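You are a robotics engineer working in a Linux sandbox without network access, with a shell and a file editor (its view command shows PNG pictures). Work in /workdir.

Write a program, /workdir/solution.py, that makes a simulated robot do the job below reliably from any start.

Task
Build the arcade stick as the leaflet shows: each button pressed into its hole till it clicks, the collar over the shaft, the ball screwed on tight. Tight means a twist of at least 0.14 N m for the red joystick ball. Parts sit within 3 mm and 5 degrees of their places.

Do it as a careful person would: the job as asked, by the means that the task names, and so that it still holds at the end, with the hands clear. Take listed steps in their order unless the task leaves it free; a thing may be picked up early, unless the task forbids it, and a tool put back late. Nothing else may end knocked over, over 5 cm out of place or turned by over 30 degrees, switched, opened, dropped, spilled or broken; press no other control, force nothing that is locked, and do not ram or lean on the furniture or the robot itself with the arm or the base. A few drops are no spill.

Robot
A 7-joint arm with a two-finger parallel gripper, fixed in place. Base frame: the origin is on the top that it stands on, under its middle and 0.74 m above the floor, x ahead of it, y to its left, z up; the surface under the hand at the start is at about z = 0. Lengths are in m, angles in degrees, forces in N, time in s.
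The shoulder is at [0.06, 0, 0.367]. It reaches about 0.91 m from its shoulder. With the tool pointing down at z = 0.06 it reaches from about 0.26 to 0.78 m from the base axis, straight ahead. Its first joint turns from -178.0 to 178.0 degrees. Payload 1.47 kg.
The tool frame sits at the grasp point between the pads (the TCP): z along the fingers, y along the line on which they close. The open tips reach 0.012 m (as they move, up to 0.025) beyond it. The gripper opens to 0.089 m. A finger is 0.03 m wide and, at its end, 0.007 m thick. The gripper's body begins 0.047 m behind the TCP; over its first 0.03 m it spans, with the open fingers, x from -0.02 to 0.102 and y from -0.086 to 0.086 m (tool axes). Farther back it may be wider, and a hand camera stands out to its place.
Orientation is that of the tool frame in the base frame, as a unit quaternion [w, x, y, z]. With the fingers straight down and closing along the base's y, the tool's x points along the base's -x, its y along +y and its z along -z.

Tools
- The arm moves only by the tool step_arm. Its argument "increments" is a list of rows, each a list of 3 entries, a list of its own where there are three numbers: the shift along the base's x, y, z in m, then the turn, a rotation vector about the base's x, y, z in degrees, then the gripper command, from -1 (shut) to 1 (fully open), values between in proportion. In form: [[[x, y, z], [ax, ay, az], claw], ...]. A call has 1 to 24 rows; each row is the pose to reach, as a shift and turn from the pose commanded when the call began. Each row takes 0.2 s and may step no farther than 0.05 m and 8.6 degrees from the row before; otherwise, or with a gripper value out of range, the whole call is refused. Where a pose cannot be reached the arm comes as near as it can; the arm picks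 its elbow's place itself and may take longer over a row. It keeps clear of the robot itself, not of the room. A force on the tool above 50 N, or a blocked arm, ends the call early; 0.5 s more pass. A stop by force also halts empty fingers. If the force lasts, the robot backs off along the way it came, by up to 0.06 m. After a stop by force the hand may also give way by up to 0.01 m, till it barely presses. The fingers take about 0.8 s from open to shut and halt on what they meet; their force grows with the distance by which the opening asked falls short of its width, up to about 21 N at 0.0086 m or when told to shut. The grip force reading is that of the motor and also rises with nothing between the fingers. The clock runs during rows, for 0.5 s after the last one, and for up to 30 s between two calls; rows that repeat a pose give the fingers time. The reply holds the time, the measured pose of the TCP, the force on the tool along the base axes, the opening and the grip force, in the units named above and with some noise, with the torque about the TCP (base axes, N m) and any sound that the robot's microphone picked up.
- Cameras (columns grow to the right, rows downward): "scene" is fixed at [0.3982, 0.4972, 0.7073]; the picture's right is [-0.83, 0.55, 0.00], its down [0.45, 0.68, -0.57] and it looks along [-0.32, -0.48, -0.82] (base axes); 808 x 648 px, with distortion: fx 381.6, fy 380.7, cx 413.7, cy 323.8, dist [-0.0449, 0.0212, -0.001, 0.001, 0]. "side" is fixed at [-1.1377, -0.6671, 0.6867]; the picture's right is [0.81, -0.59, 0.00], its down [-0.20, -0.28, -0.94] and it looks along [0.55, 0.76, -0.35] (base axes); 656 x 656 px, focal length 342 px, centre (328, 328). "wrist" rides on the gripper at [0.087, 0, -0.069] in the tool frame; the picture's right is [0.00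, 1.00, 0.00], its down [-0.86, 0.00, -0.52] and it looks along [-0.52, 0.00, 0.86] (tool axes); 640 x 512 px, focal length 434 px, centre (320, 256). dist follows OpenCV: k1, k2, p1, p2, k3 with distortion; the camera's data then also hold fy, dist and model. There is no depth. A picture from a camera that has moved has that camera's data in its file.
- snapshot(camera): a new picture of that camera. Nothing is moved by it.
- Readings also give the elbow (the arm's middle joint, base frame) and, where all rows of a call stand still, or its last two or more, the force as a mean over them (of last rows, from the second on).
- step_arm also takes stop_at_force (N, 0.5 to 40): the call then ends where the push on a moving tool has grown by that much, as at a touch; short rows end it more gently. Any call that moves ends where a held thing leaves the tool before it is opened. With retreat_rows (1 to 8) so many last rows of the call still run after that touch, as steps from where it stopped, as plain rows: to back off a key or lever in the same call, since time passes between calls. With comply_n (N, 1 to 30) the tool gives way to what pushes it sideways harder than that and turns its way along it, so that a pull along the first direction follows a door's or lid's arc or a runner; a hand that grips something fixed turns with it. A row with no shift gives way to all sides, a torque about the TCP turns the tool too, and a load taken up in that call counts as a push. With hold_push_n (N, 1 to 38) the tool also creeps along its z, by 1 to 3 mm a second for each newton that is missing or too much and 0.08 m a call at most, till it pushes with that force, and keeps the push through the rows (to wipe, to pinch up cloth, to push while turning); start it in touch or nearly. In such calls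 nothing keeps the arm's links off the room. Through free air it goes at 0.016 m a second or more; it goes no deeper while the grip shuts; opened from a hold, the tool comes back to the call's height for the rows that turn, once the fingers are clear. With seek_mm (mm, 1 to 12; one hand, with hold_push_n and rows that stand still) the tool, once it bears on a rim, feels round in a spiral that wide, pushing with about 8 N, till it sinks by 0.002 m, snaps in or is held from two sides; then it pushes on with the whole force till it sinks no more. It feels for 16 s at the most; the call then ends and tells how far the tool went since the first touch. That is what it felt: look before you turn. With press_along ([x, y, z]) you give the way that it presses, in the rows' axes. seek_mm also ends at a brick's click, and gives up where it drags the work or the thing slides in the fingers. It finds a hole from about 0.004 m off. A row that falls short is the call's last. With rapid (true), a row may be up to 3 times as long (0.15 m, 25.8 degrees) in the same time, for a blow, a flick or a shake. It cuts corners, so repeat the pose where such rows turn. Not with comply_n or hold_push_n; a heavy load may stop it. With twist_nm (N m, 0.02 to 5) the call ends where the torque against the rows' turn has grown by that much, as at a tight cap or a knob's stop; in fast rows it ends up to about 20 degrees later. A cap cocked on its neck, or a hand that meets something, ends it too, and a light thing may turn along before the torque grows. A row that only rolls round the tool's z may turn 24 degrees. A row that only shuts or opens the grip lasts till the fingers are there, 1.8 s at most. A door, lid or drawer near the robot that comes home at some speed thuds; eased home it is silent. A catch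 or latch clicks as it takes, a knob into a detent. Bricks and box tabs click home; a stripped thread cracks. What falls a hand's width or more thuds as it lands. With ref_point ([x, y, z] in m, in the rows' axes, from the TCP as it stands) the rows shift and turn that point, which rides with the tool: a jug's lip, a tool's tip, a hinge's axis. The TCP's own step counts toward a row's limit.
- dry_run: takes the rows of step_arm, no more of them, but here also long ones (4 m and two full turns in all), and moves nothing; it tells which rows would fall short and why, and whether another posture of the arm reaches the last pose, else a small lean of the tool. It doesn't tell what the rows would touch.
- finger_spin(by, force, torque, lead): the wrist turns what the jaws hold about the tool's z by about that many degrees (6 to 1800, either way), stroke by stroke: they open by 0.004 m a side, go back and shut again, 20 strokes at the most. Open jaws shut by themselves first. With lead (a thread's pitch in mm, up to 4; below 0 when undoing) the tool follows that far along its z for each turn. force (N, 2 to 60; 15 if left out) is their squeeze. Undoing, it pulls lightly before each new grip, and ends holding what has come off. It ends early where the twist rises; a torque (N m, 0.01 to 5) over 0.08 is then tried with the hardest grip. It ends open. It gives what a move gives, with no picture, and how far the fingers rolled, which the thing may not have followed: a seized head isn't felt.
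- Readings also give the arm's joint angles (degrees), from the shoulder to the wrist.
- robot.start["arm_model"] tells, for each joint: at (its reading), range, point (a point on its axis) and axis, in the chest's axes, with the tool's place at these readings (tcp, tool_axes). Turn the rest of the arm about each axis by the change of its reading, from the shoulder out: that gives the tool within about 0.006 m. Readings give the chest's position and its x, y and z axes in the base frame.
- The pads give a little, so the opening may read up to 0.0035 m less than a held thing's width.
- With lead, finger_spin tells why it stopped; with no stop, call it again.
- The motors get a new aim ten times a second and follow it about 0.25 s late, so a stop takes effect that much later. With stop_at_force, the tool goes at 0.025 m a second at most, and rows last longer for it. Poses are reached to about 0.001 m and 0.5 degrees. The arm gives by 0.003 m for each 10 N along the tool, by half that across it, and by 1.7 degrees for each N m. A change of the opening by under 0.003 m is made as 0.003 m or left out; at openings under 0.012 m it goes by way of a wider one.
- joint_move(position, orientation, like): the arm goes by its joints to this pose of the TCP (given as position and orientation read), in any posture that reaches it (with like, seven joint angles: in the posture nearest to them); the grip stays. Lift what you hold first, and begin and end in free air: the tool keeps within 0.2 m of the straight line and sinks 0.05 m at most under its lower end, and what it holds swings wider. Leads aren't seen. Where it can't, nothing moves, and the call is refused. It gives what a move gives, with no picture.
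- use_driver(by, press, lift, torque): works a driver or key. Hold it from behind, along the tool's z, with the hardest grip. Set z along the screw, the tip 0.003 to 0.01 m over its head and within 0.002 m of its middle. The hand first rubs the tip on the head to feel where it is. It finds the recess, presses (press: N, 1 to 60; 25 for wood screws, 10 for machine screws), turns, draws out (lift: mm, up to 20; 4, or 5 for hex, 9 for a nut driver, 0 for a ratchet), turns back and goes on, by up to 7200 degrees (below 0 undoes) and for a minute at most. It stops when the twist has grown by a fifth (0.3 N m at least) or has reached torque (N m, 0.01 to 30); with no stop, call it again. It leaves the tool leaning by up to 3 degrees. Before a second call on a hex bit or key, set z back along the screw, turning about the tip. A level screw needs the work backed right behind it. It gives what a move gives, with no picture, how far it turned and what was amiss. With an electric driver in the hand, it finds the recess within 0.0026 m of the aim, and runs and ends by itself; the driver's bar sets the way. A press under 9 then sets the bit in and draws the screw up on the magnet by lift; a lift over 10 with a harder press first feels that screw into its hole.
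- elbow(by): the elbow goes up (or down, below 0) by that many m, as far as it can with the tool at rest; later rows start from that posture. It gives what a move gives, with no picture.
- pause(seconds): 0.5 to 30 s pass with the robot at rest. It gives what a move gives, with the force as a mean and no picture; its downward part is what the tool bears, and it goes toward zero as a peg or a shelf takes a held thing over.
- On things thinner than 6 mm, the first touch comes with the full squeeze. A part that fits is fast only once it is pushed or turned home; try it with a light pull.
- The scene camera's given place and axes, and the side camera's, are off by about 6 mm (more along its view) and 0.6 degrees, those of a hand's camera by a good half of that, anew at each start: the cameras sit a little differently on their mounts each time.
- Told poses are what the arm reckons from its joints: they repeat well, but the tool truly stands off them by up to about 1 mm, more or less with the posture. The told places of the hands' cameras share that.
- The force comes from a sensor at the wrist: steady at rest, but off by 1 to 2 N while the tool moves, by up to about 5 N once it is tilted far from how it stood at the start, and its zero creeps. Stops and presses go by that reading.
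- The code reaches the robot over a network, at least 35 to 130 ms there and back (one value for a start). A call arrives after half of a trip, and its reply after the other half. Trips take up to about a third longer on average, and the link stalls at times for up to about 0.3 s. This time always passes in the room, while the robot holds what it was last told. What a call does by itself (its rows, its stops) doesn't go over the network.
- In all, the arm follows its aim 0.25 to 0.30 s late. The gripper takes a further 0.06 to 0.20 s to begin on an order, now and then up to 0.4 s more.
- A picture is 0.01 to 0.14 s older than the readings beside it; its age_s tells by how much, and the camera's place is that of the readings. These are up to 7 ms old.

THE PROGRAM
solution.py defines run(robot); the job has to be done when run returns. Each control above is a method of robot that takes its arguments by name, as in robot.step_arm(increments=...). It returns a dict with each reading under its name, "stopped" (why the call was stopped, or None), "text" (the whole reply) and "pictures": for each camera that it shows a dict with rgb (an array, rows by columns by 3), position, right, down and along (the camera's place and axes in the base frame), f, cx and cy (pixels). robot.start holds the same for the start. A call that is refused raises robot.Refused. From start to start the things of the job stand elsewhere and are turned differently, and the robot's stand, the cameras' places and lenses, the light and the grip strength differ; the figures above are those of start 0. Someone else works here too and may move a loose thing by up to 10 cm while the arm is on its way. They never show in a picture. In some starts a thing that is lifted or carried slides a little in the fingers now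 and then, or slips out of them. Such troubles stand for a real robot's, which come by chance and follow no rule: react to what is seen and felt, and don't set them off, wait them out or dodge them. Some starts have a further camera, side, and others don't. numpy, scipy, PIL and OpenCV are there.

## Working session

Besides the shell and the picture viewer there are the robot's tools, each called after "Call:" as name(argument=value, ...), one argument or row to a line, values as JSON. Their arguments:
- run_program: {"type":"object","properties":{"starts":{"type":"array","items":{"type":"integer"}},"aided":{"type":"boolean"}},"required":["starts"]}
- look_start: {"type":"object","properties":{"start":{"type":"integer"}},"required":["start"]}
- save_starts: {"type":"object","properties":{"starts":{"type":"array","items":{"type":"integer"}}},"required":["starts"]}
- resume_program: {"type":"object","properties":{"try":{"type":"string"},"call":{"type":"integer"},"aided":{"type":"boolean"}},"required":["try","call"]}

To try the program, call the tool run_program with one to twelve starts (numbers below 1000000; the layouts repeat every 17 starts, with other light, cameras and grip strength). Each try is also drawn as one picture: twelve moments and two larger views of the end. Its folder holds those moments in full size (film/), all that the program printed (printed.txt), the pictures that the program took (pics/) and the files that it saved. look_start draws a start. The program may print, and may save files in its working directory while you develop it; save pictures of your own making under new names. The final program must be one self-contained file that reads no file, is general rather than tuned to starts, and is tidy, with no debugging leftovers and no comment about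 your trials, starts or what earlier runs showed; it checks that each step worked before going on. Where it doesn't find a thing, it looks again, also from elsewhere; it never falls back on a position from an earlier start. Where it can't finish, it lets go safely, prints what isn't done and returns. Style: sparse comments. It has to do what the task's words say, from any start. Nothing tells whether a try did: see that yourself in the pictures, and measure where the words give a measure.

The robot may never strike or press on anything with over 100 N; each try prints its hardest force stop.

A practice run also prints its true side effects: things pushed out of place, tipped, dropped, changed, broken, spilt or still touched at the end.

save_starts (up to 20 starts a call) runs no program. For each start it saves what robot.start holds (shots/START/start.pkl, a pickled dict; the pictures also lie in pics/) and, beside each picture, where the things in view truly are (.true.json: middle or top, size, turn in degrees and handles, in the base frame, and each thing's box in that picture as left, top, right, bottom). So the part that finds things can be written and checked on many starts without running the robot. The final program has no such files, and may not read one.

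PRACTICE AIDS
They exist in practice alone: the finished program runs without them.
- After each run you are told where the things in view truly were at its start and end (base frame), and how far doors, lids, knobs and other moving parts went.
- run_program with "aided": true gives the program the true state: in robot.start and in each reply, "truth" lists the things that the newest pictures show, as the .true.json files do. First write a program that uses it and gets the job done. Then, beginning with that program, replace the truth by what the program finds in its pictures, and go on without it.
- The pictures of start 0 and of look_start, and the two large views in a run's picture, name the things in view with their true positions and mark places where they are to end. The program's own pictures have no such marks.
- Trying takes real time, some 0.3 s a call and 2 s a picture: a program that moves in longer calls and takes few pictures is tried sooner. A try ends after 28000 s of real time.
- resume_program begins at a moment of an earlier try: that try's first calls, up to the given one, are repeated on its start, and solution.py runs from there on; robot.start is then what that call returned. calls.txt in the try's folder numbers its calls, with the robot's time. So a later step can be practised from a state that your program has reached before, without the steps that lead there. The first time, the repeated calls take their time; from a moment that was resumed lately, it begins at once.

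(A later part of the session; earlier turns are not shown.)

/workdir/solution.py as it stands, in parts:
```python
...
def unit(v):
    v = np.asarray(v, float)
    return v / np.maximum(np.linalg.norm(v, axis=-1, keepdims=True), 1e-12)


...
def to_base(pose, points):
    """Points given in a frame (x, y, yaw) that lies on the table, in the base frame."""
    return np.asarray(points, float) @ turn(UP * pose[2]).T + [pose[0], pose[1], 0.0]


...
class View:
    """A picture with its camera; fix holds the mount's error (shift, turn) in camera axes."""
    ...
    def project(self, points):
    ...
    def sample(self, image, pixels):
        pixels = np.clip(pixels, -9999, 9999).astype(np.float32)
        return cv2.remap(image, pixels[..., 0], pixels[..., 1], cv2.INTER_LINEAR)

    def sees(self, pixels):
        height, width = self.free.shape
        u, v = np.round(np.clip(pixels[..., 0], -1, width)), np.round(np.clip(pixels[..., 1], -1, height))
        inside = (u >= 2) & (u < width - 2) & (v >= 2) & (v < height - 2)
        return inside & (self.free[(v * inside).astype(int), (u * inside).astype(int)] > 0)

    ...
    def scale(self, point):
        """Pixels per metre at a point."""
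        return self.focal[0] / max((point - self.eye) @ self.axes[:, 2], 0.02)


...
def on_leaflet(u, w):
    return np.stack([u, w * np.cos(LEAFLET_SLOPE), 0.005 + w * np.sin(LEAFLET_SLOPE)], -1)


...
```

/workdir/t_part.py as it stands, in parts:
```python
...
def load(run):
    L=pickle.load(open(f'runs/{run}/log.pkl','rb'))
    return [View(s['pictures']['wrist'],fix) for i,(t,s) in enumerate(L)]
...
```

Call:
run_program(
  starts=[124,125,126,127,128,129,130,131,132,133,134,135],
)

```text
start 124: the program ran to its end; ended at 512 s after 248 calls; force stops 0; side effects: none; picture: runs/027_start124/film.png
truly, at the start (base frame, m): arcade stick case middle [0.258, -0.146, 0.041], turned -128.0 degrees; white dust collar middle [0.477, -0.054, 0.013], turned -135.0 degrees; red joystick ball middle [0.528, -0.003, 0.022], turned -135.0 degrees; large red snap-in button middle [0.45, 0.075, 0.02], turned -135.0 degrees; large blue snap-in button middle [0.438, -0.015, 0.02], turned -135.0 degrees; large green snap-in button middle [0.093, -0.299, 0.02], turned -140.0 degrees; large red snap-in button middle [0.399, 0.024, 0.02], turned -135.0 degrees; large blue snap-in button middle [0.489, 0.036, 0.02], turned -135.0 degrees; large green snap-in button middle [0.1, -0.432, 0.02], turned 116.0 degrees; small yellow snap-in button middle [0.128, -0.341, 0.02], turned -140.0 degrees; small white snap-in button middle [0.073, -0.387, 0.02], turned -140.0 degrees; arcade stick leaflet middle [0.404, -0.377, 0.133], turned -137.0 degrees; button tray middle [0.101, -0.364, 0.006], turned -140.0 degrees; mug middle [0.078, -0.757, 0.048], turned -95.0 degrees
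truly, at the end (base frame, m): arcade stick case middle [0.258, -0.146, 0.041], turned -128.0 degrees; white dust collar middle [0.301, -0.072, 0.057], turned -143.0 degrees; red joystick ball middle [0.301, -0.072, 0.092], turned -134.0 degrees; large red snap-in button middle [0.227, -0.192, 0.042], turned 165.0 degrees; large blue snap-in button middle [0.164, -0.199, 0.042], turned 140.0 degrees; large green snap-in button middle [0.192, -0.165, 0.042], turned -87.0 degrees; large red snap-in button middle [0.212, -0.125, 0.042], turned 171.0 degrees; large blue snap-in button middle [0.246, -0.152, 0.042], turned 179.0 degrees; large green snap-in button middle [0.198, -0.226, 0.042], turned 137.0 degrees; small yellow snap-in button middle [0.268, -0.225, 0.042], turned -110.0 degrees; small white snap-in button middle [0.241, -0.259, 0.042], turned -107.0 degrees; arcade stick leaflet middle [0.404, -0.377, 0.133], turned -137.0 degrees; stick parts tray middle [0.463, 0.011, 0.007], turned -135.0 degrees; button tray middle [0.101, -0.364, 0.006], turned -140.0 degrees
done

start 125: the program ran to its end; ended at 506 s after 241 calls; force stops 0; side effects: none; picture: runs/027_start125/film.png
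truly, at the start (base frame, m): arcade stick case middle [0.263, 0.177, 0.041], turned -83.0 degrees; white dust collar middle [0.321, 0.386, 0.013], turned -91.0 degrees; red joystick ball middle [0.322, 0.458, 0.022], turned -91.0 degrees; large red snap-in button middle [0.212, 0.46, 0.02], turned -91.0 degrees; large blue snap-in button middle [0.266, 0.387, 0.02], turned -91.0 degrees; large green snap-in button middle [0.212, -0.081, 0.02], turned -81.0 degrees; large red snap-in button middle [0.211, 0.388, 0.02], turned -91.0 degrees; large blue snap-in button middle [0.267, 0.459, 0.02], turned -91.0 degrees; large green snap-in button middle [0.223, -0.152, 0.02], turned -81.0 degrees; small yellow snap-in button middle [0.296, -0.056, 0.02], turned -80.0 degrees; small white snap-in button middle [0.315, -0.133, 0.02], turned 88.0 degrees; stick parts tray middle [0.266, 0.423, 0.007], turned -91.0 degrees; yellow t-shirt middle [0.249, 0.667, 0.032], its own corners (two of the hem, then the upper outer ends) [[0.244, 0.746, 0.001], [0.253, 0.674, 0.001], [0.151, 0.618, 0.001], [0.326, 0.722, 0.001]], the middle of its top edge [0.227, 0.583, 0.005], 20% lying open; arcade stick leaflet middle [0.512, 0.181, 0.133], turned -92.0 degrees
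truly, at the end (base frame, m): arcade stick case middle [0.263, 0.177, 0.041], turned -83.0 degrees; white dust collar middle [0.241, 0.261, 0.057], turned -91.0 degrees; red joystick ball middle [0.241, 0.26, 0.092], turned -46.0 degrees; large red snap-in button middle [0.273, 0.122, 0.042], turned -138.0 degrees; large blue snap-in button middle [0.233, 0.073, 0.042], turned -128.0 degrees; large green snap-in button middle [0.23, 0.117, 0.042], turned -99.0 degrees; large red snap-in button middle [0.215, 0.16, 0.042], turned -141.0 degrees; large blue snap-in button middle [0.258, 0.165, 0.042], turned -115.0 degrees; large green snap-in button middle [0.277, 0.078, 0.042], turned -28.0 degrees; small yellow snap-in button middle [0.325, 0.128, 0.042], turned -48.0 degrees; small white snap-in button middle [0.33, 0.085, 0.042], turned 130.0 degrees; arcade stick leaflet middle [0.512, 0.181, 0.133], turned -92.0 degrees; stick parts tray middle [0.266, 0.423, 0.007], turned -91.0 degrees; button tray middle [0.272, -0.108, 0.006], turned -81.0 degrees
done

start 126: the program ran to its end; ended at 539 s after 248 calls; force stops 0; side effects: none; picture: runs/027_start126/film.png
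truly, at the start (base frame, m): arcade stick case middle [0.302, 0.041, 0.041], turned -95.0 degrees; white dust collar middle [0.327, 0.301, 0.013], turned -87.0 degrees; red joystick ball middle [0.324, 0.373, 0.022], turned -87.0 degrees; large red snap-in button middle [0.214, 0.368, 0.02], turned -87.0 degrees; large blue snap-in button middle [0.272, 0.298, 0.02], turned -87.0 degrees; large green snap-in button middle [0.223, -0.183, 0.02], turned -94.0 degrees; large red snap-in button middle [0.217, 0.296, 0.02], turned -87.0 degrees; large blue snap-in button middle [0.269, 0.37, 0.02], turned -87.0 degrees; large green snap-in button middle [0.218, -0.255, 0.02], turned -94.0 degrees; small yellow snap-in button middle [0.278, -0.187, 0.02], turned -94.0 degrees; small white snap-in button middle [0.287, -0.235, 0.02], turned 71.0 degrees; arcade stick leaflet middle [0.517, 0.128, 0.133], turned -91.0 degrees; button tray middle [0.275, -0.223, 0.006], turned -94.0 degrees
truly, at the end (base frame, m): arcade stick case middle [0.302, 0.041, 0.041], turned -95.0 degrees; white dust collar middle [0.298, 0.127, 0.057], turned -107.0 degrees; red joystick ball middle [0.298, 0.127, 0.092], turned -105.0 degrees; large red snap-in button middle [0.251, 0.034, 0.042], turned 174.0 degrees; large blue snap-in button middle [0.251, -0.055, 0.042], turned -148.0 degrees; large green snap-in button middle [0.257, -0.011, 0.042], turned -25.0 degrees; large red snap-in button middle [0.301, -0.015, 0.042], turned -154.0 degrees; large blue snap-in button middle [0.295, 0.03, 0.042], turned -142.0 degrees; large green snap-in button middle [0.294, -0.059, 0.042], turned -50.0 degrees; small yellow snap-in button middle [0.352, -0.02, 0.042], turned -57.0 degrees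; small white snap-in button middle [0.348, -0.064, 0.042], turned 95.0 degrees; arcade stick leaflet middle [0.517, 0.128, 0.133], turned -91.0 degrees; button tray middle [0.275, -0.223, 0.006], turned -94.0 degrees; stick parts tray middle [0.27, 0.334, 0.007], turned -87.0 degrees
done

start 127: the program ran to its end; ended at 527 s after 247 calls; force stops 0; side effects: none; picture: runs/027_start127/film.png
truly, at the start (base frame, m): arcade stick case middle [0.279, 0.23, 0.041], turned -109.0 degrees; white dust collar middle [0.328, 0.468, 0.013], turned -87.0 degrees; red joystick ball middle [0.325, 0.54, 0.022], turned -87.0 degrees; large red snap-in button middle [0.215, 0.534, 0.02], turned -87.0 degrees; large blue snap-in button middle [0.274, 0.465, 0.02], turned -87.0 degrees; large green snap-in button middle [0.221, -0.001, 0.02], turned -93.0 degrees; large red snap-in button middle [0.219, 0.462, 0.02], turned -87.0 degrees; large blue snap-in button middle [0.27, 0.537, 0.02], turned -87.0 degrees; large green snap-in button middle [0.217, -0.073, 0.02], turned -93.0 degrees; small yellow snap-in button middle [0.328, -0.037, 0.02], turned 137.0 degrees; small white snap-in button middle [0.319, -0.099, 0.02], turned 96.0 degrees; stick parts tray middle [0.272, 0.501, 0.007], turned -87.0 degrees; arcade stick leaflet middle [0.536, 0.208, 0.133], turned -88.0 degrees
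truly, at the end (base frame, m): arcade stick case middle [0.279, 0.23, 0.041], turned -109.0 degrees; white dust collar middle [0.295, 0.314, 0.057], turned -96.0 degrees; red joystick ball middle [0.295, 0.314, 0.092], turned -91.0 degrees; large red snap-in button middle [0.228, 0.234, 0.042], turned -110.0 degrees; large blue snap-in button middle [0.207, 0.149, 0.042], turned -81.0 degrees; large green snap-in button middle [0.248, 0.134, 0.042], turned -97.0 degrees; large red snap-in button middle [0.264, 0.175, 0.042], turned -122.0 degrees; large blue snap-in button middle [0.269, 0.22, 0.042], turned -111.0 degrees; large green snap-in button middle [0.223, 0.19, 0.042], turned -85.0 degrees; small yellow snap-in button middle [0.314, 0.159, 0.042], turned 175.0 degrees; small white snap-in button middle [0.299, 0.117, 0.042], turned 126.0 degrees; arcade stick leaflet middle [0.536, 0.208, 0.133], turned -88.0 degrees; button tray middle [0.274, -0.041, 0.006], turned -93.0 degrees; stick parts tray middle [0.272, 0.501, 0.007], turned -87.0 degrees
done

start 128: the program ran to its end; ended at 588 s after 251 calls; force stops 0; side effects: none; picture: runs/027_start128/film.png
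truly, at the start (base frame, m): arcade stick case middle [0.356, 0.23, 0.041], turned -91.0 degrees; white dust collar middle [0.378, 0.455, 0.013], turned -86.0 degrees; red joystick ball middle [0.374, 0.527, 0.022], turned -86.0 degrees; large red snap-in button middle [0.264, 0.52, 0.02], turned -86.0 degrees; large blue snap-in button middle [0.323, 0.452, 0.02], turned -86.0 degrees; large green snap-in button middle [0.28, 0.012, 0.02], turned -100.0 degrees; large red snap-in button middle [0.268, 0.448, 0.02], turned -86.0 degrees; large blue snap-in button middle [0.319, 0.523, 0.02], turned -86.0 degrees; large green snap-in button middle [0.268, -0.059, 0.02], turned -100.0 degrees; small yellow snap-in button middle [0.377, -0.065, 0.02], turned -31.0 degrees; small white snap-in button middle [0.322, -0.069, 0.02], turned -100.0 degrees; stick parts tray middle [0.321, 0.488, 0.007], turned -86.0 degrees; arcade stick leaflet middle [0.582, 0.209, 0.133], turned -88.0 degrees; yellow t-shirt middle [0.299, 0.717, 0.032], its own corners (two of the hem, then the upper outer ends) [[0.294, 0.796, 0.001], [0.303, 0.724, 0.001], [0.201, 0.668, 0.001], [0.376, 0.772, 0.001]], the middle of its top edge [0.277, 0.633, 0.005], 20% lying open
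truly, at the end (base frame, m): arcade stick case middle [0.355, 0.229, 0.041], turned -91.0 degrees; white dust collar middle [0.345, 0.314, 0.057], turned -93.0 degrees; red joystick ball middle [0.345, 0.314, 0.092], turned -89.0 degrees; large red snap-in button middle [0.358, 0.173, 0.042], turned -124.0 degrees; large blue snap-in button middle [0.311, 0.13, 0.042], turned -126.0 degrees; large green snap-in button middle [0.355, 0.129, 0.042], turned -83.0 degrees; large red snap-in button middle [0.305, 0.218, 0.042], turned -110.0 degrees; large blue snap-in button middle [0.349, 0.217, 0.042], turned -102.0 degrees; large green snap-in button middle [0.314, 0.174, 0.042], turned -49.0 degrees; small yellow snap-in button middle [0.41, 0.172, 0.042], turned 11.0 degrees; small white snap-in button middle [0.409, 0.128, 0.042], turned -61.0 degrees; arcade stick leaflet middle [0.582, 0.209, 0.133], turned -88.0 degrees; stick parts tray middle [0.321, 0.487, 0.007], turned -86.0 degrees; button tray middle [0.328, -0.033, 0.006], turned -100.0 degrees
done

start 129: the program ran to its end; ended at 529 s after 244 calls; force stops 0; side effects: none; picture: runs/027_start129/film.png
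truly, at the start (base frame, m): arcade stick case middle [0.338, -0.148, 0.041], turned -137.0 degrees; white dust collar middle [0.547, 0.02, 0.013], turned -141.0 degrees; red joystick ball middle [0.602, 0.066, 0.022], turned -141.0 degrees; large red snap-in button middle [0.532, 0.151, 0.02], turned -141.0 degrees; large blue snap-in button middle [0.512, 0.062, 0.02], turned -141.0 degrees; large green snap-in button middle [0.146, -0.229, 0.02], turned -135.0 degrees; large red snap-in button middle [0.477, 0.105, 0.02], turned -141.0 degrees; large blue snap-in button middle [0.567, 0.108, 0.02], turned -141.0 degrees; large green snap-in button middle [0.095, -0.28, 0.02], turned -135.0 degrees; small yellow snap-in button middle [0.189, -0.297, 0.02], turned -96.0 degrees; small white snap-in button middle [0.17, -0.365, 0.02], turned -58.0 degrees; stick parts tray middle [0.539, 0.085, 0.007], turned -141.0 degrees; arcade stick leaflet middle [0.534, -0.269, 0.133], turned -136.0 degrees; yellow t-shirt middle [0.683, 0.26, 0.032], its own corners (two of the hem, then the upper outer ends) [[0.736, 0.319, 0.001], [0.691, 0.262, 0.001], [0.579, 0.295, 0.001], [0.776, 0.244, 0.001]], the middle of its top edge [0.608, 0.216, 0.005], 20% lying open
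truly, at the end (base frame, m): arcade stick case middle [0.338, -0.148, 0.041], turned -137.0 degrees; white dust collar middle [0.392, -0.081, 0.057], turned -154.0 degrees; red joystick ball middle [0.392, -0.081, 0.092], turned -92.0 degrees; large red snap-in button middle [0.3, -0.189, 0.042], turned 168.0 degrees; large blue snap-in button middle [0.237, -0.186, 0.042], turned 168.0 degrees; large green snap-in button middle [0.27, -0.157, 0.042], turned -103.0 degrees; large red snap-in button middle [0.295, -0.12, 0.042], turned 160.0 degrees; large blue snap-in button middle [0.326, -0.152, 0.042], turned 173.0 degrees; large green snap-in button middle [0.267, -0.218, 0.042], turned -105.0 degrees; small yellow snap-in button middle [0.336, -0.227, 0.042], turned -69.0 degrees; small white snap-in button middle [0.304, -0.257, 0.042], turned -34.0 degrees; arcade stick leaflet middle [0.534, -0.269, 0.133], turned -136.0 degrees; button tray middle [0.159, -0.293, 0.006], turned -135.0 degrees; stick parts tray middle [0.539, 0.085, 0.007], turned -140.0 degrees
done

start 130: the program ran to its end; ended at 511 s after 247 calls; force stops 0; side effects: none; picture: runs/027_start130/film.png
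truly, at the start (base frame, m): arcade stick case middle [0.432, -0.306, 0.041], turned 168.0 degrees; white dust collar middle [0.649, -0.375, 0.013], turned 180.0 degrees; red joystick ball middle [0.721, -0.375, 0.022], turned 180.0 degrees; large red snap-in button middle [0.721, -0.265, 0.02], turned 180.0 degrees; large blue snap-in button middle [0.649, -0.32, 0.02], turned 180.0 degrees; large green snap-in button middle [0.172, -0.273, 0.02], turned 173.0 degrees; large red snap-in button middle [0.649, -0.265, 0.02], turned 180.0 degrees; large blue snap-in button middle [0.721, -0.32, 0.02], turned 180.0 degrees; large green snap-in button middle [0.1, -0.265, 0.02], turned 173.0 degrees; small yellow snap-in button middle [0.138, -0.372, 0.02], turned -138.0 degrees; small white snap-in button middle [0.129, -0.321, 0.02], turned 66.0 degrees; button tray middle [0.13, -0.324, 0.006], turned 173.0 degrees; arcade stick leaflet middle [0.462, -0.547, 0.133], turned 178.0 degrees
truly, at the end (base frame, m): arcade stick case middle [0.432, -0.306, 0.041], turned 168.0 degrees; white dust collar middle [0.518, -0.311, 0.057], turned 177.0 degrees; red joystick ball middle [0.518, -0.311, 0.092], turned -177.0 degrees; large red snap-in button middle [0.431, -0.254, 0.042], turned 171.0 degrees; large blue snap-in button middle [0.343, -0.244, 0.042], turned 168.0 degrees; large green snap-in button middle [0.386, -0.255, 0.042], turned -159.0 degrees; large red snap-in button middle [0.377, -0.298, 0.042], turned 157.0 degrees; large blue snap-in button middle [0.422, -0.297, 0.042], turned 163.0 degrees; large green snap-in button middle [0.334, -0.287, 0.042], turned -157.0 degrees; small yellow snap-in button middle [0.366, -0.349, 0.042], turned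 -112.0 degrees; small white snap-in button middle [0.323, -0.34, 0.042], turned 88.0 degrees; arcade stick leaflet middle [0.462, -0.547, 0.133], turned 178.0 degrees; stick parts tray middle [0.685, -0.32, 0.007], turned -180.0 degrees; button tray middle [0.13, -0.324, 0.006], turned 173.0 degrees
done

start 131: the program ran to its end; ended at 523 s after 265 calls; force stops 0; side effects: none; picture: runs/027_start131/film.png
truly, at the start (base frame, m): arcade stick case middle [0.364, -0.107, 0.041], turned -139.0 degrees; white dust collar middle [0.541, 0.009, 0.013], turned -135.0 degrees; red joystick ball middle [0.592, 0.06, 0.022], turned -135.0 degrees; large red snap-in button middle [0.514, 0.138, 0.02], turned -135.0 degrees; large blue snap-in button middle [0.502, 0.048, 0.02], turned -135.0 degrees; large green snap-in button middle [0.171, -0.226, 0.02], turned -140.0 degrees; large red snap-in button middle [0.463, 0.086, 0.02], turned -135.0 degrees; large blue snap-in button middle [0.553, 0.099, 0.02], turned -135.0 degrees; large green snap-in button middle [0.116, -0.272, 0.02], turned -140.0 degrees; small yellow snap-in button middle [0.206, -0.268, 0.02], turned -140.0 degrees; small white snap-in button middle [0.176, -0.338, 0.02], turned 123.0 degrees; arcade stick leaflet middle [0.536, -0.261, 0.133], turned -130.0 degrees; button tray middle [0.179, -0.291, 0.006], turned -140.0 degrees
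truly, at the end (base frame, m): arcade stick case middle [0.364, -0.107, 0.041], turned -139.0 degrees; white dust collar middle [0.421, -0.042, 0.057], turned -142.0 degrees; red joystick ball middle [0.421, -0.042, 0.092], turned -90.0 degrees; large red snap-in button middle [0.324, -0.146, 0.042], turned 176.0 degrees; large blue snap-in button middle [0.261, -0.14, 0.042], turned -179.0 degrees; large green snap-in button middle [0.296, -0.113, 0.042], turned -102.0 degrees; large red snap-in button middle [0.322, -0.076, 0.042], turned -170.0 degrees; large blue snap-in button middle [0.351, -0.11, 0.042], turned -173.0 degrees; large green snap-in button middle [0.29, -0.173, 0.042], turned -107.0 degrees; small yellow snap-in button middle [0.358, -0.185, 0.042], turned -106.0 degrees; small white snap-in button middle [0.325, -0.214, 0.042], turned 159.0 degrees; arcade stick leaflet middle [0.536, -0.261, 0.133], turned -130.0 degrees; stick parts tray middle [0.528, 0.073, 0.007], turned -135.0 degrees; button tray middle [0.179, -0.291, 0.006], turned -140.0 degrees
white button: the white part isn't where it was
done

start 132: the program ran to its end; ended at 527 s after 255 calls; force stops 0; side effects: none; picture: runs/027_start132/film.png
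truly, at the start (base frame, m): arcade stick case middle [0.316, -0.137, 0.041], turned -134.0 degrees; white dust collar middle [0.477, 0.017, 0.013], turned -135.0 degrees; red joystick ball middle [0.528, 0.068, 0.022], turned -135.0 degrees; large red snap-in button middle [0.45, 0.146, 0.02], turned -135.0 degrees; large blue snap-in button middle [0.438, 0.056, 0.02], turned -135.0 degrees; large green snap-in button middle [0.086, -0.337, 0.02], turned -113.0 degrees; large red snap-in button middle [0.399, 0.095, 0.02], turned -135.0 degrees; large blue snap-in button middle [0.489, 0.107, 0.02], turned -135.0 degrees; large green snap-in button middle [0.125, -0.271, 0.02], turned -34.0 degrees; small yellow snap-in button middle [0.091, -0.236, 0.02], turned -125.0 degrees; small white snap-in button middle [0.049, -0.295, 0.02], turned -125.0 degrees; arcade stick leaflet middle [0.489, -0.266, 0.133], turned -137.0 degrees; stick parts tray middle [0.463, 0.081, 0.007], turned -135.0 degrees
truly, at the end (base frame, m): arcade stick case middle [0.316, -0.137, 0.041], turned -134.0 degrees; white dust collar middle [0.367, -0.068, 0.057], turned -149.0 degrees; red joystick ball middle [0.366, -0.068, 0.092], turned -148.0 degrees; large red snap-in button middle [0.28, -0.181, 0.042], turned 152.0 degrees; large blue snap-in button middle [0.217, -0.181, 0.042], turned 171.0 degrees; large green snap-in button middle [0.248, -0.211, 0.042], turned -67.0 degrees; large red snap-in button middle [0.272, -0.112, 0.042], turned 172.0 degrees; large blue snap-in button middle [0.304, -0.142, 0.042], turned -179.0 degrees; large green snap-in button middle [0.249, -0.15, 0.042], turned -12.0 degrees; small yellow snap-in button middle [0.318, -0.217, 0.042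], turned -54.0 degrees; small white snap-in button middle [0.288, -0.248, 0.042], turned -82.0 degrees; arcade stick leaflet middle [0.489, -0.266, 0.133], turned -137.0 degrees; stick parts tray middle [0.463, 0.081, 0.007], turned -135.0 degrees; button tray middle [0.07, -0.265, 0.006], turned -125.0 degrees
done

start 133: the program ran to its end; ended at 528 s after 244 calls; force stops 0; side effects: none; picture: runs/027_start133/film.png
truly, at the start (base frame, m): arcade stick case middle [0.304, 0.11, 0.041], turned -96.0 degrees; white dust collar middle [0.373, 0.367, 0.013], turned -90.0 degrees; red joystick ball middle [0.373, 0.439, 0.022], turned -90.0 degrees; large red snap-in button middle [0.263, 0.439, 0.02], turned -90.0 degrees; large blue snap-in button middle [0.318, 0.367, 0.02], turned -90.0 degrees; large green snap-in button middle [0.286, -0.098, 0.02], turned -101.0 degrees; large red snap-in button middle [0.263, 0.367, 0.02], turned -90.0 degrees; large blue snap-in button middle [0.318, 0.439, 0.02], turned -90.0 degrees; large green snap-in button middle [0.272, -0.169, 0.02], turned -101.0 degrees; small yellow snap-in button middle [0.34, -0.108, 0.02], turned -101.0 degrees; small white snap-in button middle [0.357, -0.172, 0.02], turned -48.0 degrees; arcade stick leaflet middle [0.567, 0.109, 0.133], turned -87.0 degrees; button tray middle [0.333, -0.144, 0.006], turned -101.0 degrees
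truly, at the end (base frame, m): arcade stick case middle [0.304, 0.111, 0.041], turned -96.0 degrees; white dust collar middle [0.301, 0.196, 0.057], turned -98.0 degrees; red joystick ball middle [0.301, 0.196, 0.092], turned -37.0 degrees; large red snap-in button middle [0.302, 0.054, 0.042], turned -145.0 degrees; large blue snap-in button middle [0.251, 0.016, 0.042], turned -142.0 degrees; large green snap-in button middle [0.258, 0.059, 0.042], turned -61.0 degrees; large red snap-in button middle [0.253, 0.104, 0.042], turned -121.0 degrees; large blue snap-in button middle [0.296, 0.099, 0.042], turned -129.0 degrees; large green snap-in button middle [0.295, 0.011, 0.042], turned -69.0 degrees; small yellow snap-in button middle [0.353, 0.049, 0.042], turned -67.0 degrees; small white snap-in button middle [0.349, 0.005, 0.042], turned -18.0 degrees; arcade stick leaflet middle [0.567, 0.109, 0.133], turned -87.0 degrees; button tray middle [0.333, -0.144, 0.006], turned -101.0 degrees; stick parts tray middle [0.318, 0.403, 0.007], turned -90.0 degrees
done

start 134: the program ran to its end; ended at 603 s after 286 calls; force stops 0; side effects: none; picture: runs/027_start134/film.png
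truly, at the start (base frame, m): arcade stick case middle [0.253, -0.141, 0.041], turned -155.0 degrees; white dust collar middle [0.477, -0.054, 0.013], turned -135.0 degrees; red joystick ball middle [0.528, -0.003, 0.022], turned -135.0 degrees; large red snap-in button middle [0.45, 0.075, 0.02], turned -135.0 degrees; large blue snap-in button middle [0.438, -0.015, 0.02], turned -135.0 degrees; large green snap-in button middle [0.075, -0.3, 0.02], turned -135.0 degrees; large red snap-in button middle [0.399, 0.024, 0.02], turned -135.0 degrees; large blue snap-in button middle [0.489, 0.036, 0.02], turned -135.0 degrees; large green snap-in button middle [0.024, -0.351, 0.02], turned -135.0 degrees; small yellow snap-in button middle [0.114, -0.339, 0.02], turned -135.0 degrees; small white snap-in button middle [0.091, -0.392, 0.02], turned -2.0 degrees; stick parts tray middle [0.463, 0.011, 0.007], turned -135.0 degrees; arcade stick leaflet middle [0.394, -0.373, 0.133], turned -140.0 degrees; yellow t-shirt middle [0.613, 0.189, 0.032], its own corners (two of the hem, then the upper outer ends) [[0.665, 0.248, 0.001], [0.62, 0.191, 0.001], [0.508, 0.224, 0.001], [0.706, 0.174, 0.001]], the middle of its top edge [0.538, 0.146, 0.005], 20% lying open; yellow filament spool middle [0.835, 0.015, 0.09], turned -150.0 degrees; black filament spool middle [0.838, 0.017, 0.03], turned -110.0 degrees
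truly, at the end (base frame, m): arcade stick case middle [0.253, -0.141, 0.041], turned -155.0 degrees; white dust collar middle [0.326, -0.095, 0.057], turned -154.0 degrees; red joystick ball middle [0.326, -0.095, 0.092], turned -147.0 degrees; large red snap-in button middle [0.221, -0.101, 0.042], turned 110.0 degrees; large blue snap-in button middle [0.145, -0.145, 0.042], turned 19.0 degrees; large green snap-in button middle [0.186, -0.128, 0.042], turned -129.0 degrees; large red snap-in button middle [0.204, -0.168, 0.042], turned -133.0 degrees; large blue snap-in button middle [0.24, -0.141, 0.042], turned -173.0 degrees; large green snap-in button middle [0.163, -0.185, 0.042], turned -149.0 degrees; small yellow snap-in button middle [0.226, -0.215, 0.042], turned -98.0 degrees; small white snap-in button middle [0.186, -0.234, 0.042], turned 22.0 degrees; arcade stick leaflet middle [0.394, -0.373, 0.133], turned -140.0 degrees; stick parts tray middle [0.463, 0.011, 0.007], turned -135.0 degrees; button tray middle [0.089, -0.364, 0.006], turned -135.0 degrees
collar: the hand didn't get there (stopped in row 8: the held thing left the tool; the commanded pose is now the measured one)
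done

start 135: the program ran to its end; ended at 534 s after 254 calls; force stops 0; side effects: none; picture: runs/027_start135/film.png
truly, at the start (base frame, m): arcade stick case middle [0.442, 0.017, 0.041], turned -149.0 degrees; white dust collar middle [0.653, 0.123, 0.013], turned -135.0 degrees; red joystick ball middle [0.704, 0.174, 0.022], turned -135.0 degrees; large red snap-in button middle [0.627, 0.252, 0.02], turned -135.0 degrees; large blue snap-in button middle [0.615, 0.162, 0.02], turned -135.0 degrees; large green snap-in button middle [0.252, -0.123, 0.02], turned -135.0 degrees; large red snap-in button middle [0.576, 0.201, 0.02], turned -135.0 degrees; large blue snap-in button middle [0.665, 0.213, 0.02], turned -135.0 degrees; large green snap-in button middle [0.201, -0.174, 0.02], turned -135.0 degrees; small yellow snap-in button middle [0.287, -0.245, 0.02], turned 115.0 degrees; small white snap-in button middle [0.32, -0.189, 0.02], turned 118.0 degrees; stick parts tray middle [0.64, 0.187, 0.007], turned -135.0 degrees; arcade stick leaflet middle [0.637, -0.195, 0.133], turned -136.0 degrees; button tray middle [0.265, -0.187, 0.006], turned -135.0 degrees
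truly, at the end (base frame, m): arcade stick case middle [0.442, 0.017, 0.041], turned -149.0 degrees; white dust collar middle [0.509, 0.072, 0.057], turned -144.0 degrees; red joystick ball middle [0.508, 0.072, 0.092], turned -132.0 degrees; large red snap-in button middle [0.406, 0.054, 0.042], turned -155.0 degrees; large blue snap-in button middle [0.335, 0.001, 0.042], turned -148.0 degrees; large green snap-in button middle [0.373, 0.022, 0.042], turned -99.0 degrees; large red snap-in button middle [0.396, -0.015, 0.042], turned -160.0 degrees; large blue snap-in button middle [0.429, 0.016, 0.042], turned -164.0 degrees; large green snap-in button middle [0.358, -0.037, 0.042], turned -61.0 degrees; small yellow snap-in button middle [0.423, -0.06, 0.042], turned 154.0 degrees; small white snap-in button middle [0.386, -0.083, 0.042], turned 131.0 degrees; arcade stick leaflet middle [0.637, -0.195, 0.133], turned -136.0 degrees; stick parts tray middle [0.64, 0.187, 0.007], turned -135.0 degrees; button tray middle [0.265, -0.187, 0.006], turned -135.0 degrees
done
```

```bash
cd /workdir && ls runs/027_start134 && head -c 1500 runs/027_start134/calls.txt && echo ... && grep -n -i "spin" runs/027_start134/calls.txt | cut -c1-400; cat check.sh
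```

```text
calls.txt
film
film.png
pics
printed.txt
solution.py
1 1.6 s step_arm
2 1.7 s snapshot
3 4.4 s joint_move
4 4.5 s dry_run
5 6.0 s step_arm
6 6.1 s snapshot
7 10.5 s joint_move
8 10.6 s snapshot
9 13.7 s snapshot
10 36.9 s dry_run
11 38.7 s step_arm
12 38.8 s snapshot
13 39.2 s dry_run
14 40.9 s step_arm
15 41.0 s snapshot
16 42.6 s dry_run
17 45.0 s step_arm
18 45.1 s snapshot
19 50.5 s step_arm
20 55.9 s joint_move
21 56.1 s dry_run
22 59.3 s step_arm
23 59.4 s snapshot
24 60.7 s step_arm
25 63.3 s step_arm
26 63.4 s snapshot
27 64.8 s step_arm
28 66.1 s step_arm
29 67.5 s step_arm
30 67.9 s dry_run
31 71.0 s step_arm
32 71.0 s snapshot
33 73.2 s step_arm
34 73.2 s snapshot
35 74.8 s step_arm
36 76.3 s step_arm
37 77.3 s step_arm
38 77.4 s snapshot
39 78.9 s step_arm
40 80.5 s step_arm
41 83.4 s step_arm
42 84.8 s step_arm
43 85.3 s dry_run
44 87.8 s step_arm
45 87.9 s snapshot
46 89.2 s step_arm
47 91.7 s step_arm
48 91.8 s snapshot
49 93.4 s step_arm
50 94.8 s step_arm
51 95.2 s dry_run
52 98.0 s step_arm
53 98.1 s snapshot
54 100.2 s step_arm
55 100.3 s snapshot
56 101.8 s step_arm
57 103.5 s step_arm
58 104.5 s step_arm
59 104.6 s snapshot
60 106.1 s step_arm
61 107.3 s step_arm
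62 110.4 s step_arm
63 111.8 s step_arm
64 112.1 s dry_run
65 115.5 s step_arm
66 115.6 s snapshot
67 119.2 s dry_run
68 120.8 s step_arm
69 121.0 s snapshot
70 122.3 s step_arm
71 124.8 s step_arm
72 124.9 s snapshot
73 127.4 s step_arm
74 128.9 s step_arm
75 129.0 s dry_run
76 134.1 s step_arm
77 135.0 s step_arm
78 135.1 s snapshot
79 137.2 s st...
280:280 510.3 s finger_spin
281:281 574.2 s finger_spin
282:282 598.1 s finger_spin
#!/bin/bash
for r in runs/$1*; do f=$r/trace.txt
echo "${r#runs/} heard: $(grep -o "heard: [a-z, ]*" $f | sort | uniq -c | tr -s ' ' | tr '\n' ';') | spins $(grep -c ' finge ' $f) last: $(grep ' finge ' $f | tail -1 | sed 's/.*J \[[^]]*\]//' | cut -c1-170) | maxF $(grep -o 'F \[[^]]*\]' $f | tr -d 'F[]' | awk '{m=sqrt($1*$1+$2*$2+$3*$3); if(m>M)M=m} END{printf "%.0f",M}')"
done
```

View /workdir/runs/027_start134/film.png

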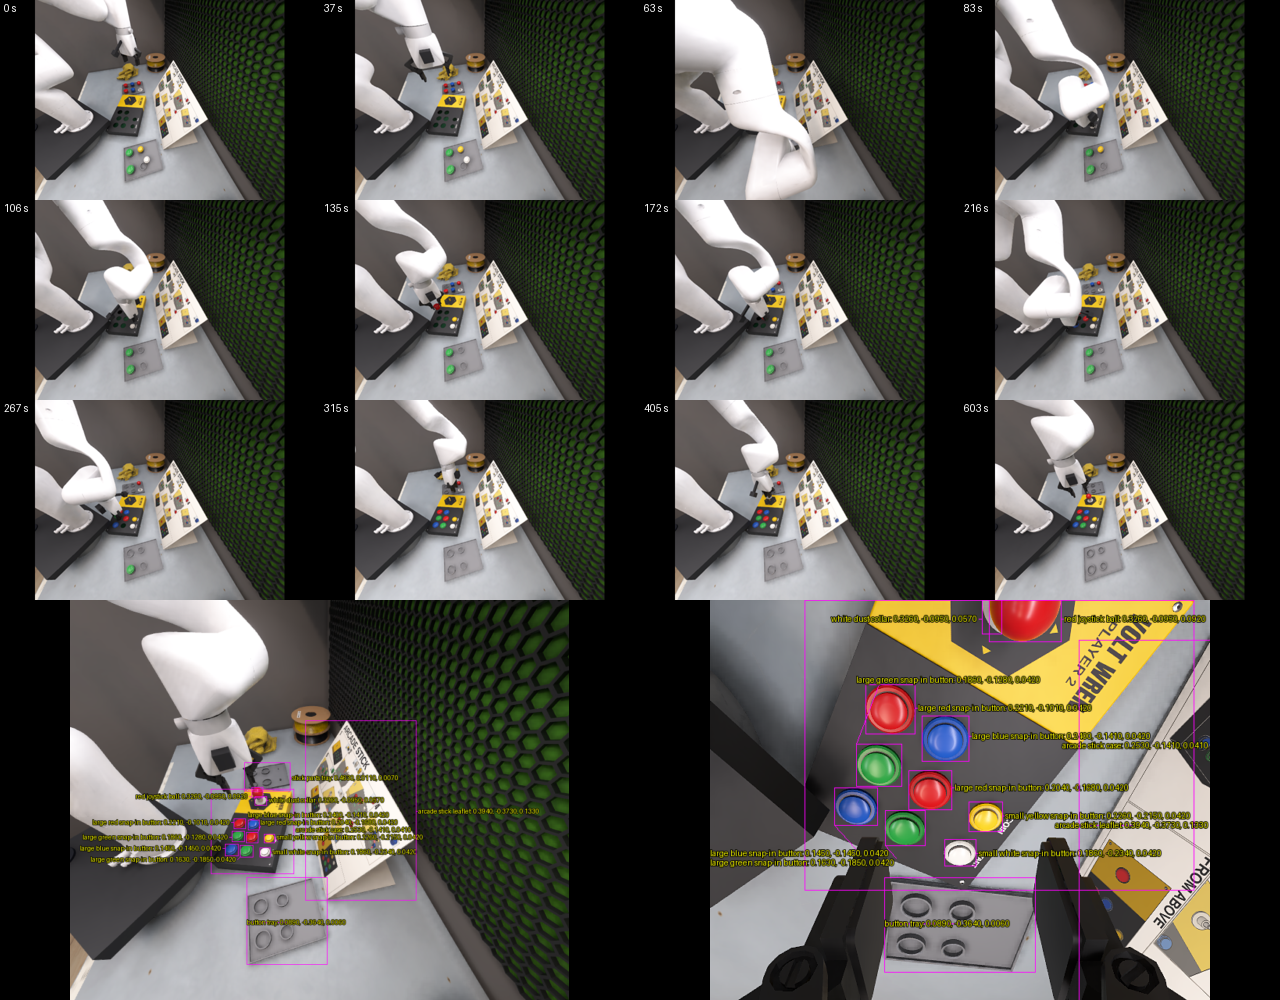

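```bash
cd /workdir && cat > verify027.py <<'E'
import numpy as np
H=[("white",(0.100,0.056)),("yellow",(0.056,0.056)),("red",(0.056,0.004)),("red",(0.012,-0.050)),("blue",(0.012,-0.006)),("blue",(0.100,-0.042)),("green",(0.100,0.002)),("green",(0.056,-0.040))]
D={
124:((.258,-.146,-128),(.301,-.072),(.301,-.072),dict(red=[(.227,-.192),(.212,-.125)],blue=[(.164,-.199),(.246,-.152)],green=[(.192,-.165),(.198,-.226)],yellow=[(.268,-.225)],white=[(.241,-.259)])),
125:((.263,.177,-83),(.241,.261),(.241,.26),dict(red=[(.273,.122),(.215,.16)],blue=[(.233,.073),(.258,.165)],green=[(.23,.117),(.277,.078)],yellow=[(.325,.128)],white=[(.33,.085)])),
126:((.302,.041,-95),(.298,.127),(.298,.127),dict(red=[(.251,.034),(.301,-.015)],blue=[(.251,-.055),(.295,.03)],green=[(.257,-.011),(.294,-.059)],yellow=[(.352,-.02)],white=[(.348,-.064)])),
127:((.279,.23,-109),(.295,.314),(.295,.314),dict(red=[(.228,.234),(.264,.175)],blue=[(.207,.149),(.269,.22)],green=[(.248,.134),(.223,.19)],yellow=[(.314,.159)],white=[(.299,.117)])),
128:((.355,.229,-91),(.345,.314),(.345,.314),dict(red=[(.358,.173),(.305,.218)],blue=[(.311,.13),(.349,.217)],green=[(.355,.129),(.314,.174)],yellow=[(.41,.172)],white=[(.409,.128)])),
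129:((.338,-.148,-137),(.392,-.081),(.392,-.081),dict(red=[(.3,-.189),(.295,-.12)],blue=[(.237,-.186),(.326,-.152)],green=[(.27,-.157),(.267,-.218)],yellow=[(.336,-.227)],white=[(.304,-.257)])),
130:((.432,-.306,168),(.518,-.311),(.518,-.311),dict(red=[(.431,-.254),(.377,-.298)],blue=[(.343,-.244),(.422,-.297)],green=[(.386,-.255),(.334,-.287)],yellow=[(.366,-.349)],white=[(.323,-.34)])),
131:((.364,-.107,-139),(.421,-.042),(.421,-.042),dict(red=[(.324,-.146),(.322,-.076)],blue=[(.261,-.14),(.351,-.11)],green=[(.296,-.113),(.29,-.173)],yellow=[(.358,-.185)],white=[(.325,-.214)])),
132:((.316,-.137,-134),(.367,-.068),(.366,-.068),dict(red=[(.28,-.181),(.272,-.112)],blue=[(.217,-.181),(.304,-.142)],green=[(.248,-.211),(.249,-.15)],yellow=[(.318,-.217)],white=[(.288,-.248)])),
133:((.304,.111,-96),(.301,.196),(.301,.196),dict(red=[(.302,.054),(.253,.104)],blue=[(.251,.016),(.296,.099)],green=[(.258,.059),(.295,.011)],yellow=[(.353,.049)],white=[(.349,.005)])),
134:((.253,-.141,-155),(.326,-.095),(.326,-.095),dict(red=[(.221,-.101),(.204,-.168)],blue=[(.145,-.145),(.24,-.141)],green=[(.186,-.128),(.163,-.185)],yellow=[(.226,-.215)],white=[(.186,-.234)])),
135:((.442,.017,-149),(.509,.072),(.508,.072),dict(red=[(.406,.054),(.396,-.015)],blue=[(.335,.001),(.429,.016)],green=[(.373,.022),(.358,-.037)],yellow=[(.423,-.06)],white=[(.386,-.083)])),
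}
for s,(c,col,ball,b) in D.items():
    a=np.radians(c[2]);R=np.array([[np.cos(a),-np.sin(a)],[np.sin(a),np.cos(a)]])
    P=lambda p:R@p+c[:2]
    e=[min(np.linalg.norm(P(p)-q) for q in b[k]) for k,p in H]
    print(s,"worst button %.1f mm, collar %.1f, ball %.1f"%(1e3*max(e),1e3*np.linalg.norm(P((-.085,-.012))-col),1e3*np.linalg.norm(P((-.085,-.012))-ball)))
E
python3 verify027.py; ls runs/027_start134/pics | head -20; ls runs/027_start134/pics | wc -l; cat runs/027_start134/pics/$(ls runs/027_start134/pics | grep json | head -2 | tail -1)
```

```text
124 worst button 0.9 mm, collar 0.4, ball 0.4
125 worst button 1.0 mm, collar 1.1, ball 0.3
126 worst button 1.3 mm, collar 0.6, ball 0.6
127 worst button 0.9 mm, collar 0.4, ball 0.4
128 worst button 0.4 mm, collar 0.6, ball 0.6
129 worst button 1.0 mm, collar 0.3, ball 0.3
130 worst button 0.8 mm, collar 1.0, ball 1.0
131 worst button 1.1 mm, collar 0.7, ball 0.7
132 worst button 1.4 mm, collar 0.8, ball 0.6
133 worst button 1.0 mm, collar 0.8, ball 0.8
134 worst button 0.8 mm, collar 1.3, ball 1.3
135 worst button 1.0 mm, collar 1.0, ball 1.2
000_scene.json
000_scene.png
000_side.json
000_side.png
000_wrist.json
000_wrist.png
002_scene.json
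002_scene.png
006_wrist.json
006_wrist.png
009_wrist.json
009_wrist.png
010_scene.json
010_scene.png
014_wrist.json
014_wrist.png
017_wrist.json
017_wrist.png
021_wrist.json
021_wrist.png
144
{"position": [-0.2721, -0.9509, 0.7899], "right": [0.9907, -0.1362, 0.0], "down": [-0.0718, -0.5222, -0.8498], "along": [0.1158, 0.8419, -0.5271], "f": 378.6, "cx": 328.0, "cy": 328.0, "age_s": 0.044}
```

```bash
cd /workdir && cat > leaf027.py <<'E'
import numpy as np, cv2, json, glob, sys
import solution as S
L={124:(.404,-.377,-137),125:(.512,.181,-92),126:(.517,.128,-91),127:(.536,.208,-88),128:(.582,.209,-88),129:(.534,-.269,-136),130:(.462,-.547,178),131:(.536,-.261,-130),132:(.489,-.266,-137),133:(.567,.109,-87),134:(.394,-.373,-140),135:(.637,-.195,-136)}
tiles=[]
for s,(x,y,a) in L.items():
    a=np.radians(a); pose=np.array([x,y,a]); pose[:2]=S.to_base(pose,[0,-0.075,0])[:2]
    u,w=np.meshgrid(np.linspace(-0.02,0.21,400),np.linspace(0.115,-0.005,210))
    P=S.to_base(pose,S.on_leaflet(u,w))
    n=S.unit(np.cross(P[0,-1]-P[0,0],P[0,0]-P[-1,0]))
    best=None
    for f in sorted(glob.glob(f'runs/027_start{s}/pics/*_wrist.json')):
        d=json.load(open(f)); d['rgb']=cv2.imread(f[:-4]+'png')[...,::-1]
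        v=S.View(d); px=v.project(P[::10,::10]); seen=v.sees(px)[:, 10:36].mean()
        c=P[105,230]; q=seen**6*v.scale(c)*abs(n@S.unit(v.eye-c))*(((c-v.eye)@v.axes[:,2])>0.05)
        if best is None or q>best[0]: best=(q,v,f)
    v=best[1]; t=v.sample(v.rgb,v.project(P)).astype(np.uint8)[...,::-1].copy()
    cv2.putText(t,str(s),(3,16),0,0.6,(0,0,255),2); tiles.append(t)
cv2.imwrite('v/leaf027.png',np.vstack([np.hstack(tiles[i:i+3]) for i in range(0,12,3)]))
E
python3 leaf027.py
```

```text
(no output)
```

View /workdir/v/leaf027.png

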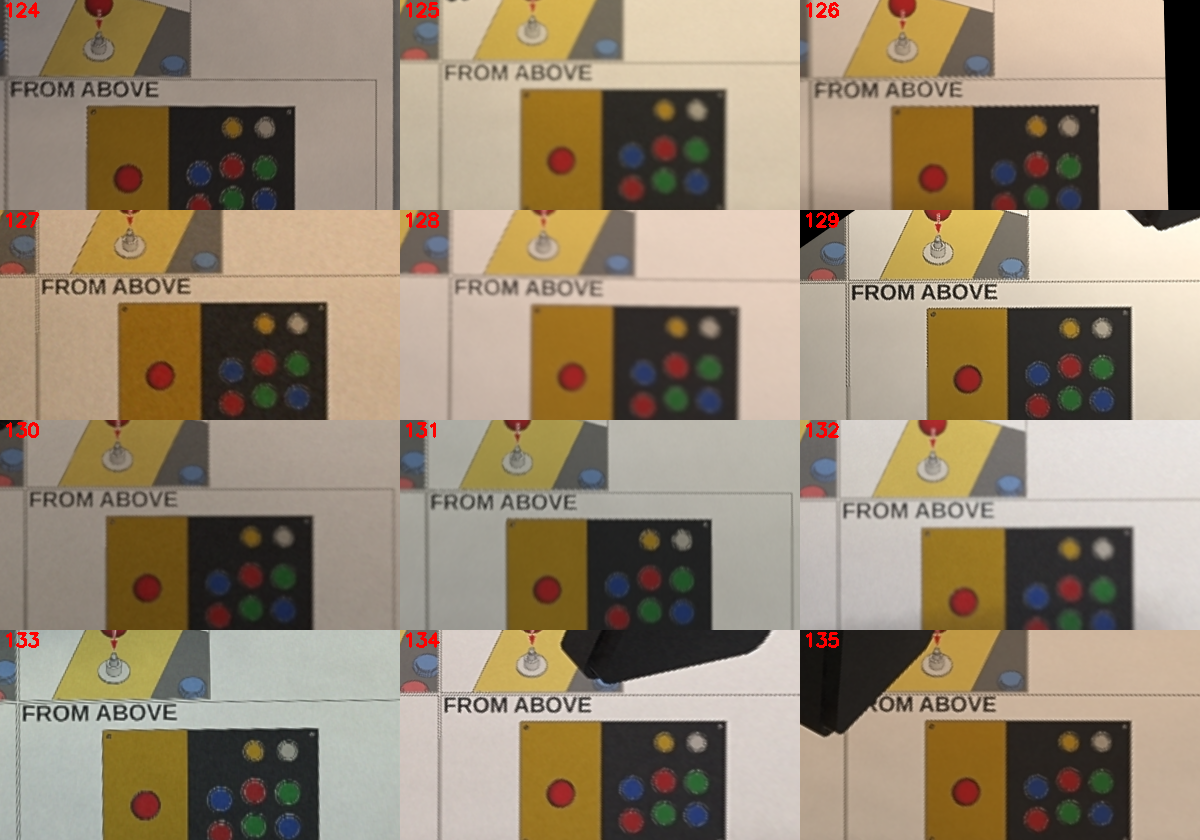

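```bash
cd /workdir && ls runs/027_start131/pics/*.png | sed 's/.*\///' | head -24 | tr '\n' ' '; echo; ls runs/027_start134/pics/*.png | sed 's/.*\///' | tail -26 | tr '\n' ' '; echo; python3 - <<'E'
import cv2,glob,numpy as np
def sheet(fs,out,cols=4):
    t=[]
    for f in fs:
        im=cv2.resize(cv2.imread(f),(400,320)); cv2.putText(im,f.split('/')[1][-3:]+' '+f.split('/')[-1][:3],(4,20),0,0.7,(0,255,255),2); t.append(im)
    while len(t)%cols: t.append(np.zeros_like(t[0]))
    cv2.imwrite(out,np.vstack([np.hstack(t[i:i+cols]) for i in range(0,len(t),cols)]))
a=sorted(glob.glob('runs/027_start131/pics/*_wrist.png'))
b=sorted(glob.glob('runs/027_start134/pics/*_wrist.png'))
sheet(a[1:13],'v/a131.jpg'); sheet(b[-22:-6],'v/a134.jpg')
E
```

```text
000_scene.png 000_side.png 000_wrist.png 002_scene.png 006_wrist.png 009_wrist.png 010_scene.png 014_wrist.png 017_wrist.png 021_wrist.png 024_wrist.png 028_wrist.png 032_wrist.png 037_wrist.png 040_wrist.png 041_wrist.png 045_wrist.png 049_wrist.png 055_wrist.png 057_wrist.png 062_wrist.png 070_wrist.png 074_wrist.png 080_wrist.png 
203_wrist.png 211_wrist.png 214_wrist.png 220_wrist.png 222_wrist.png 227_wrist.png 236_wrist.png 239_wrist.png 249_wrist.png 252_wrist.png 253_wrist.png 256_wrist.png 259_wrist.png 262_wrist.png 267_wrist.png 272_wrist.png 275_wrist.png 281_wrist.png 284_wrist.png 290_wrist.png 293_wrist.png 296_wrist.png 303_wrist.png 305_wrist.png 313_wrist.png 324_wrist.png 
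```

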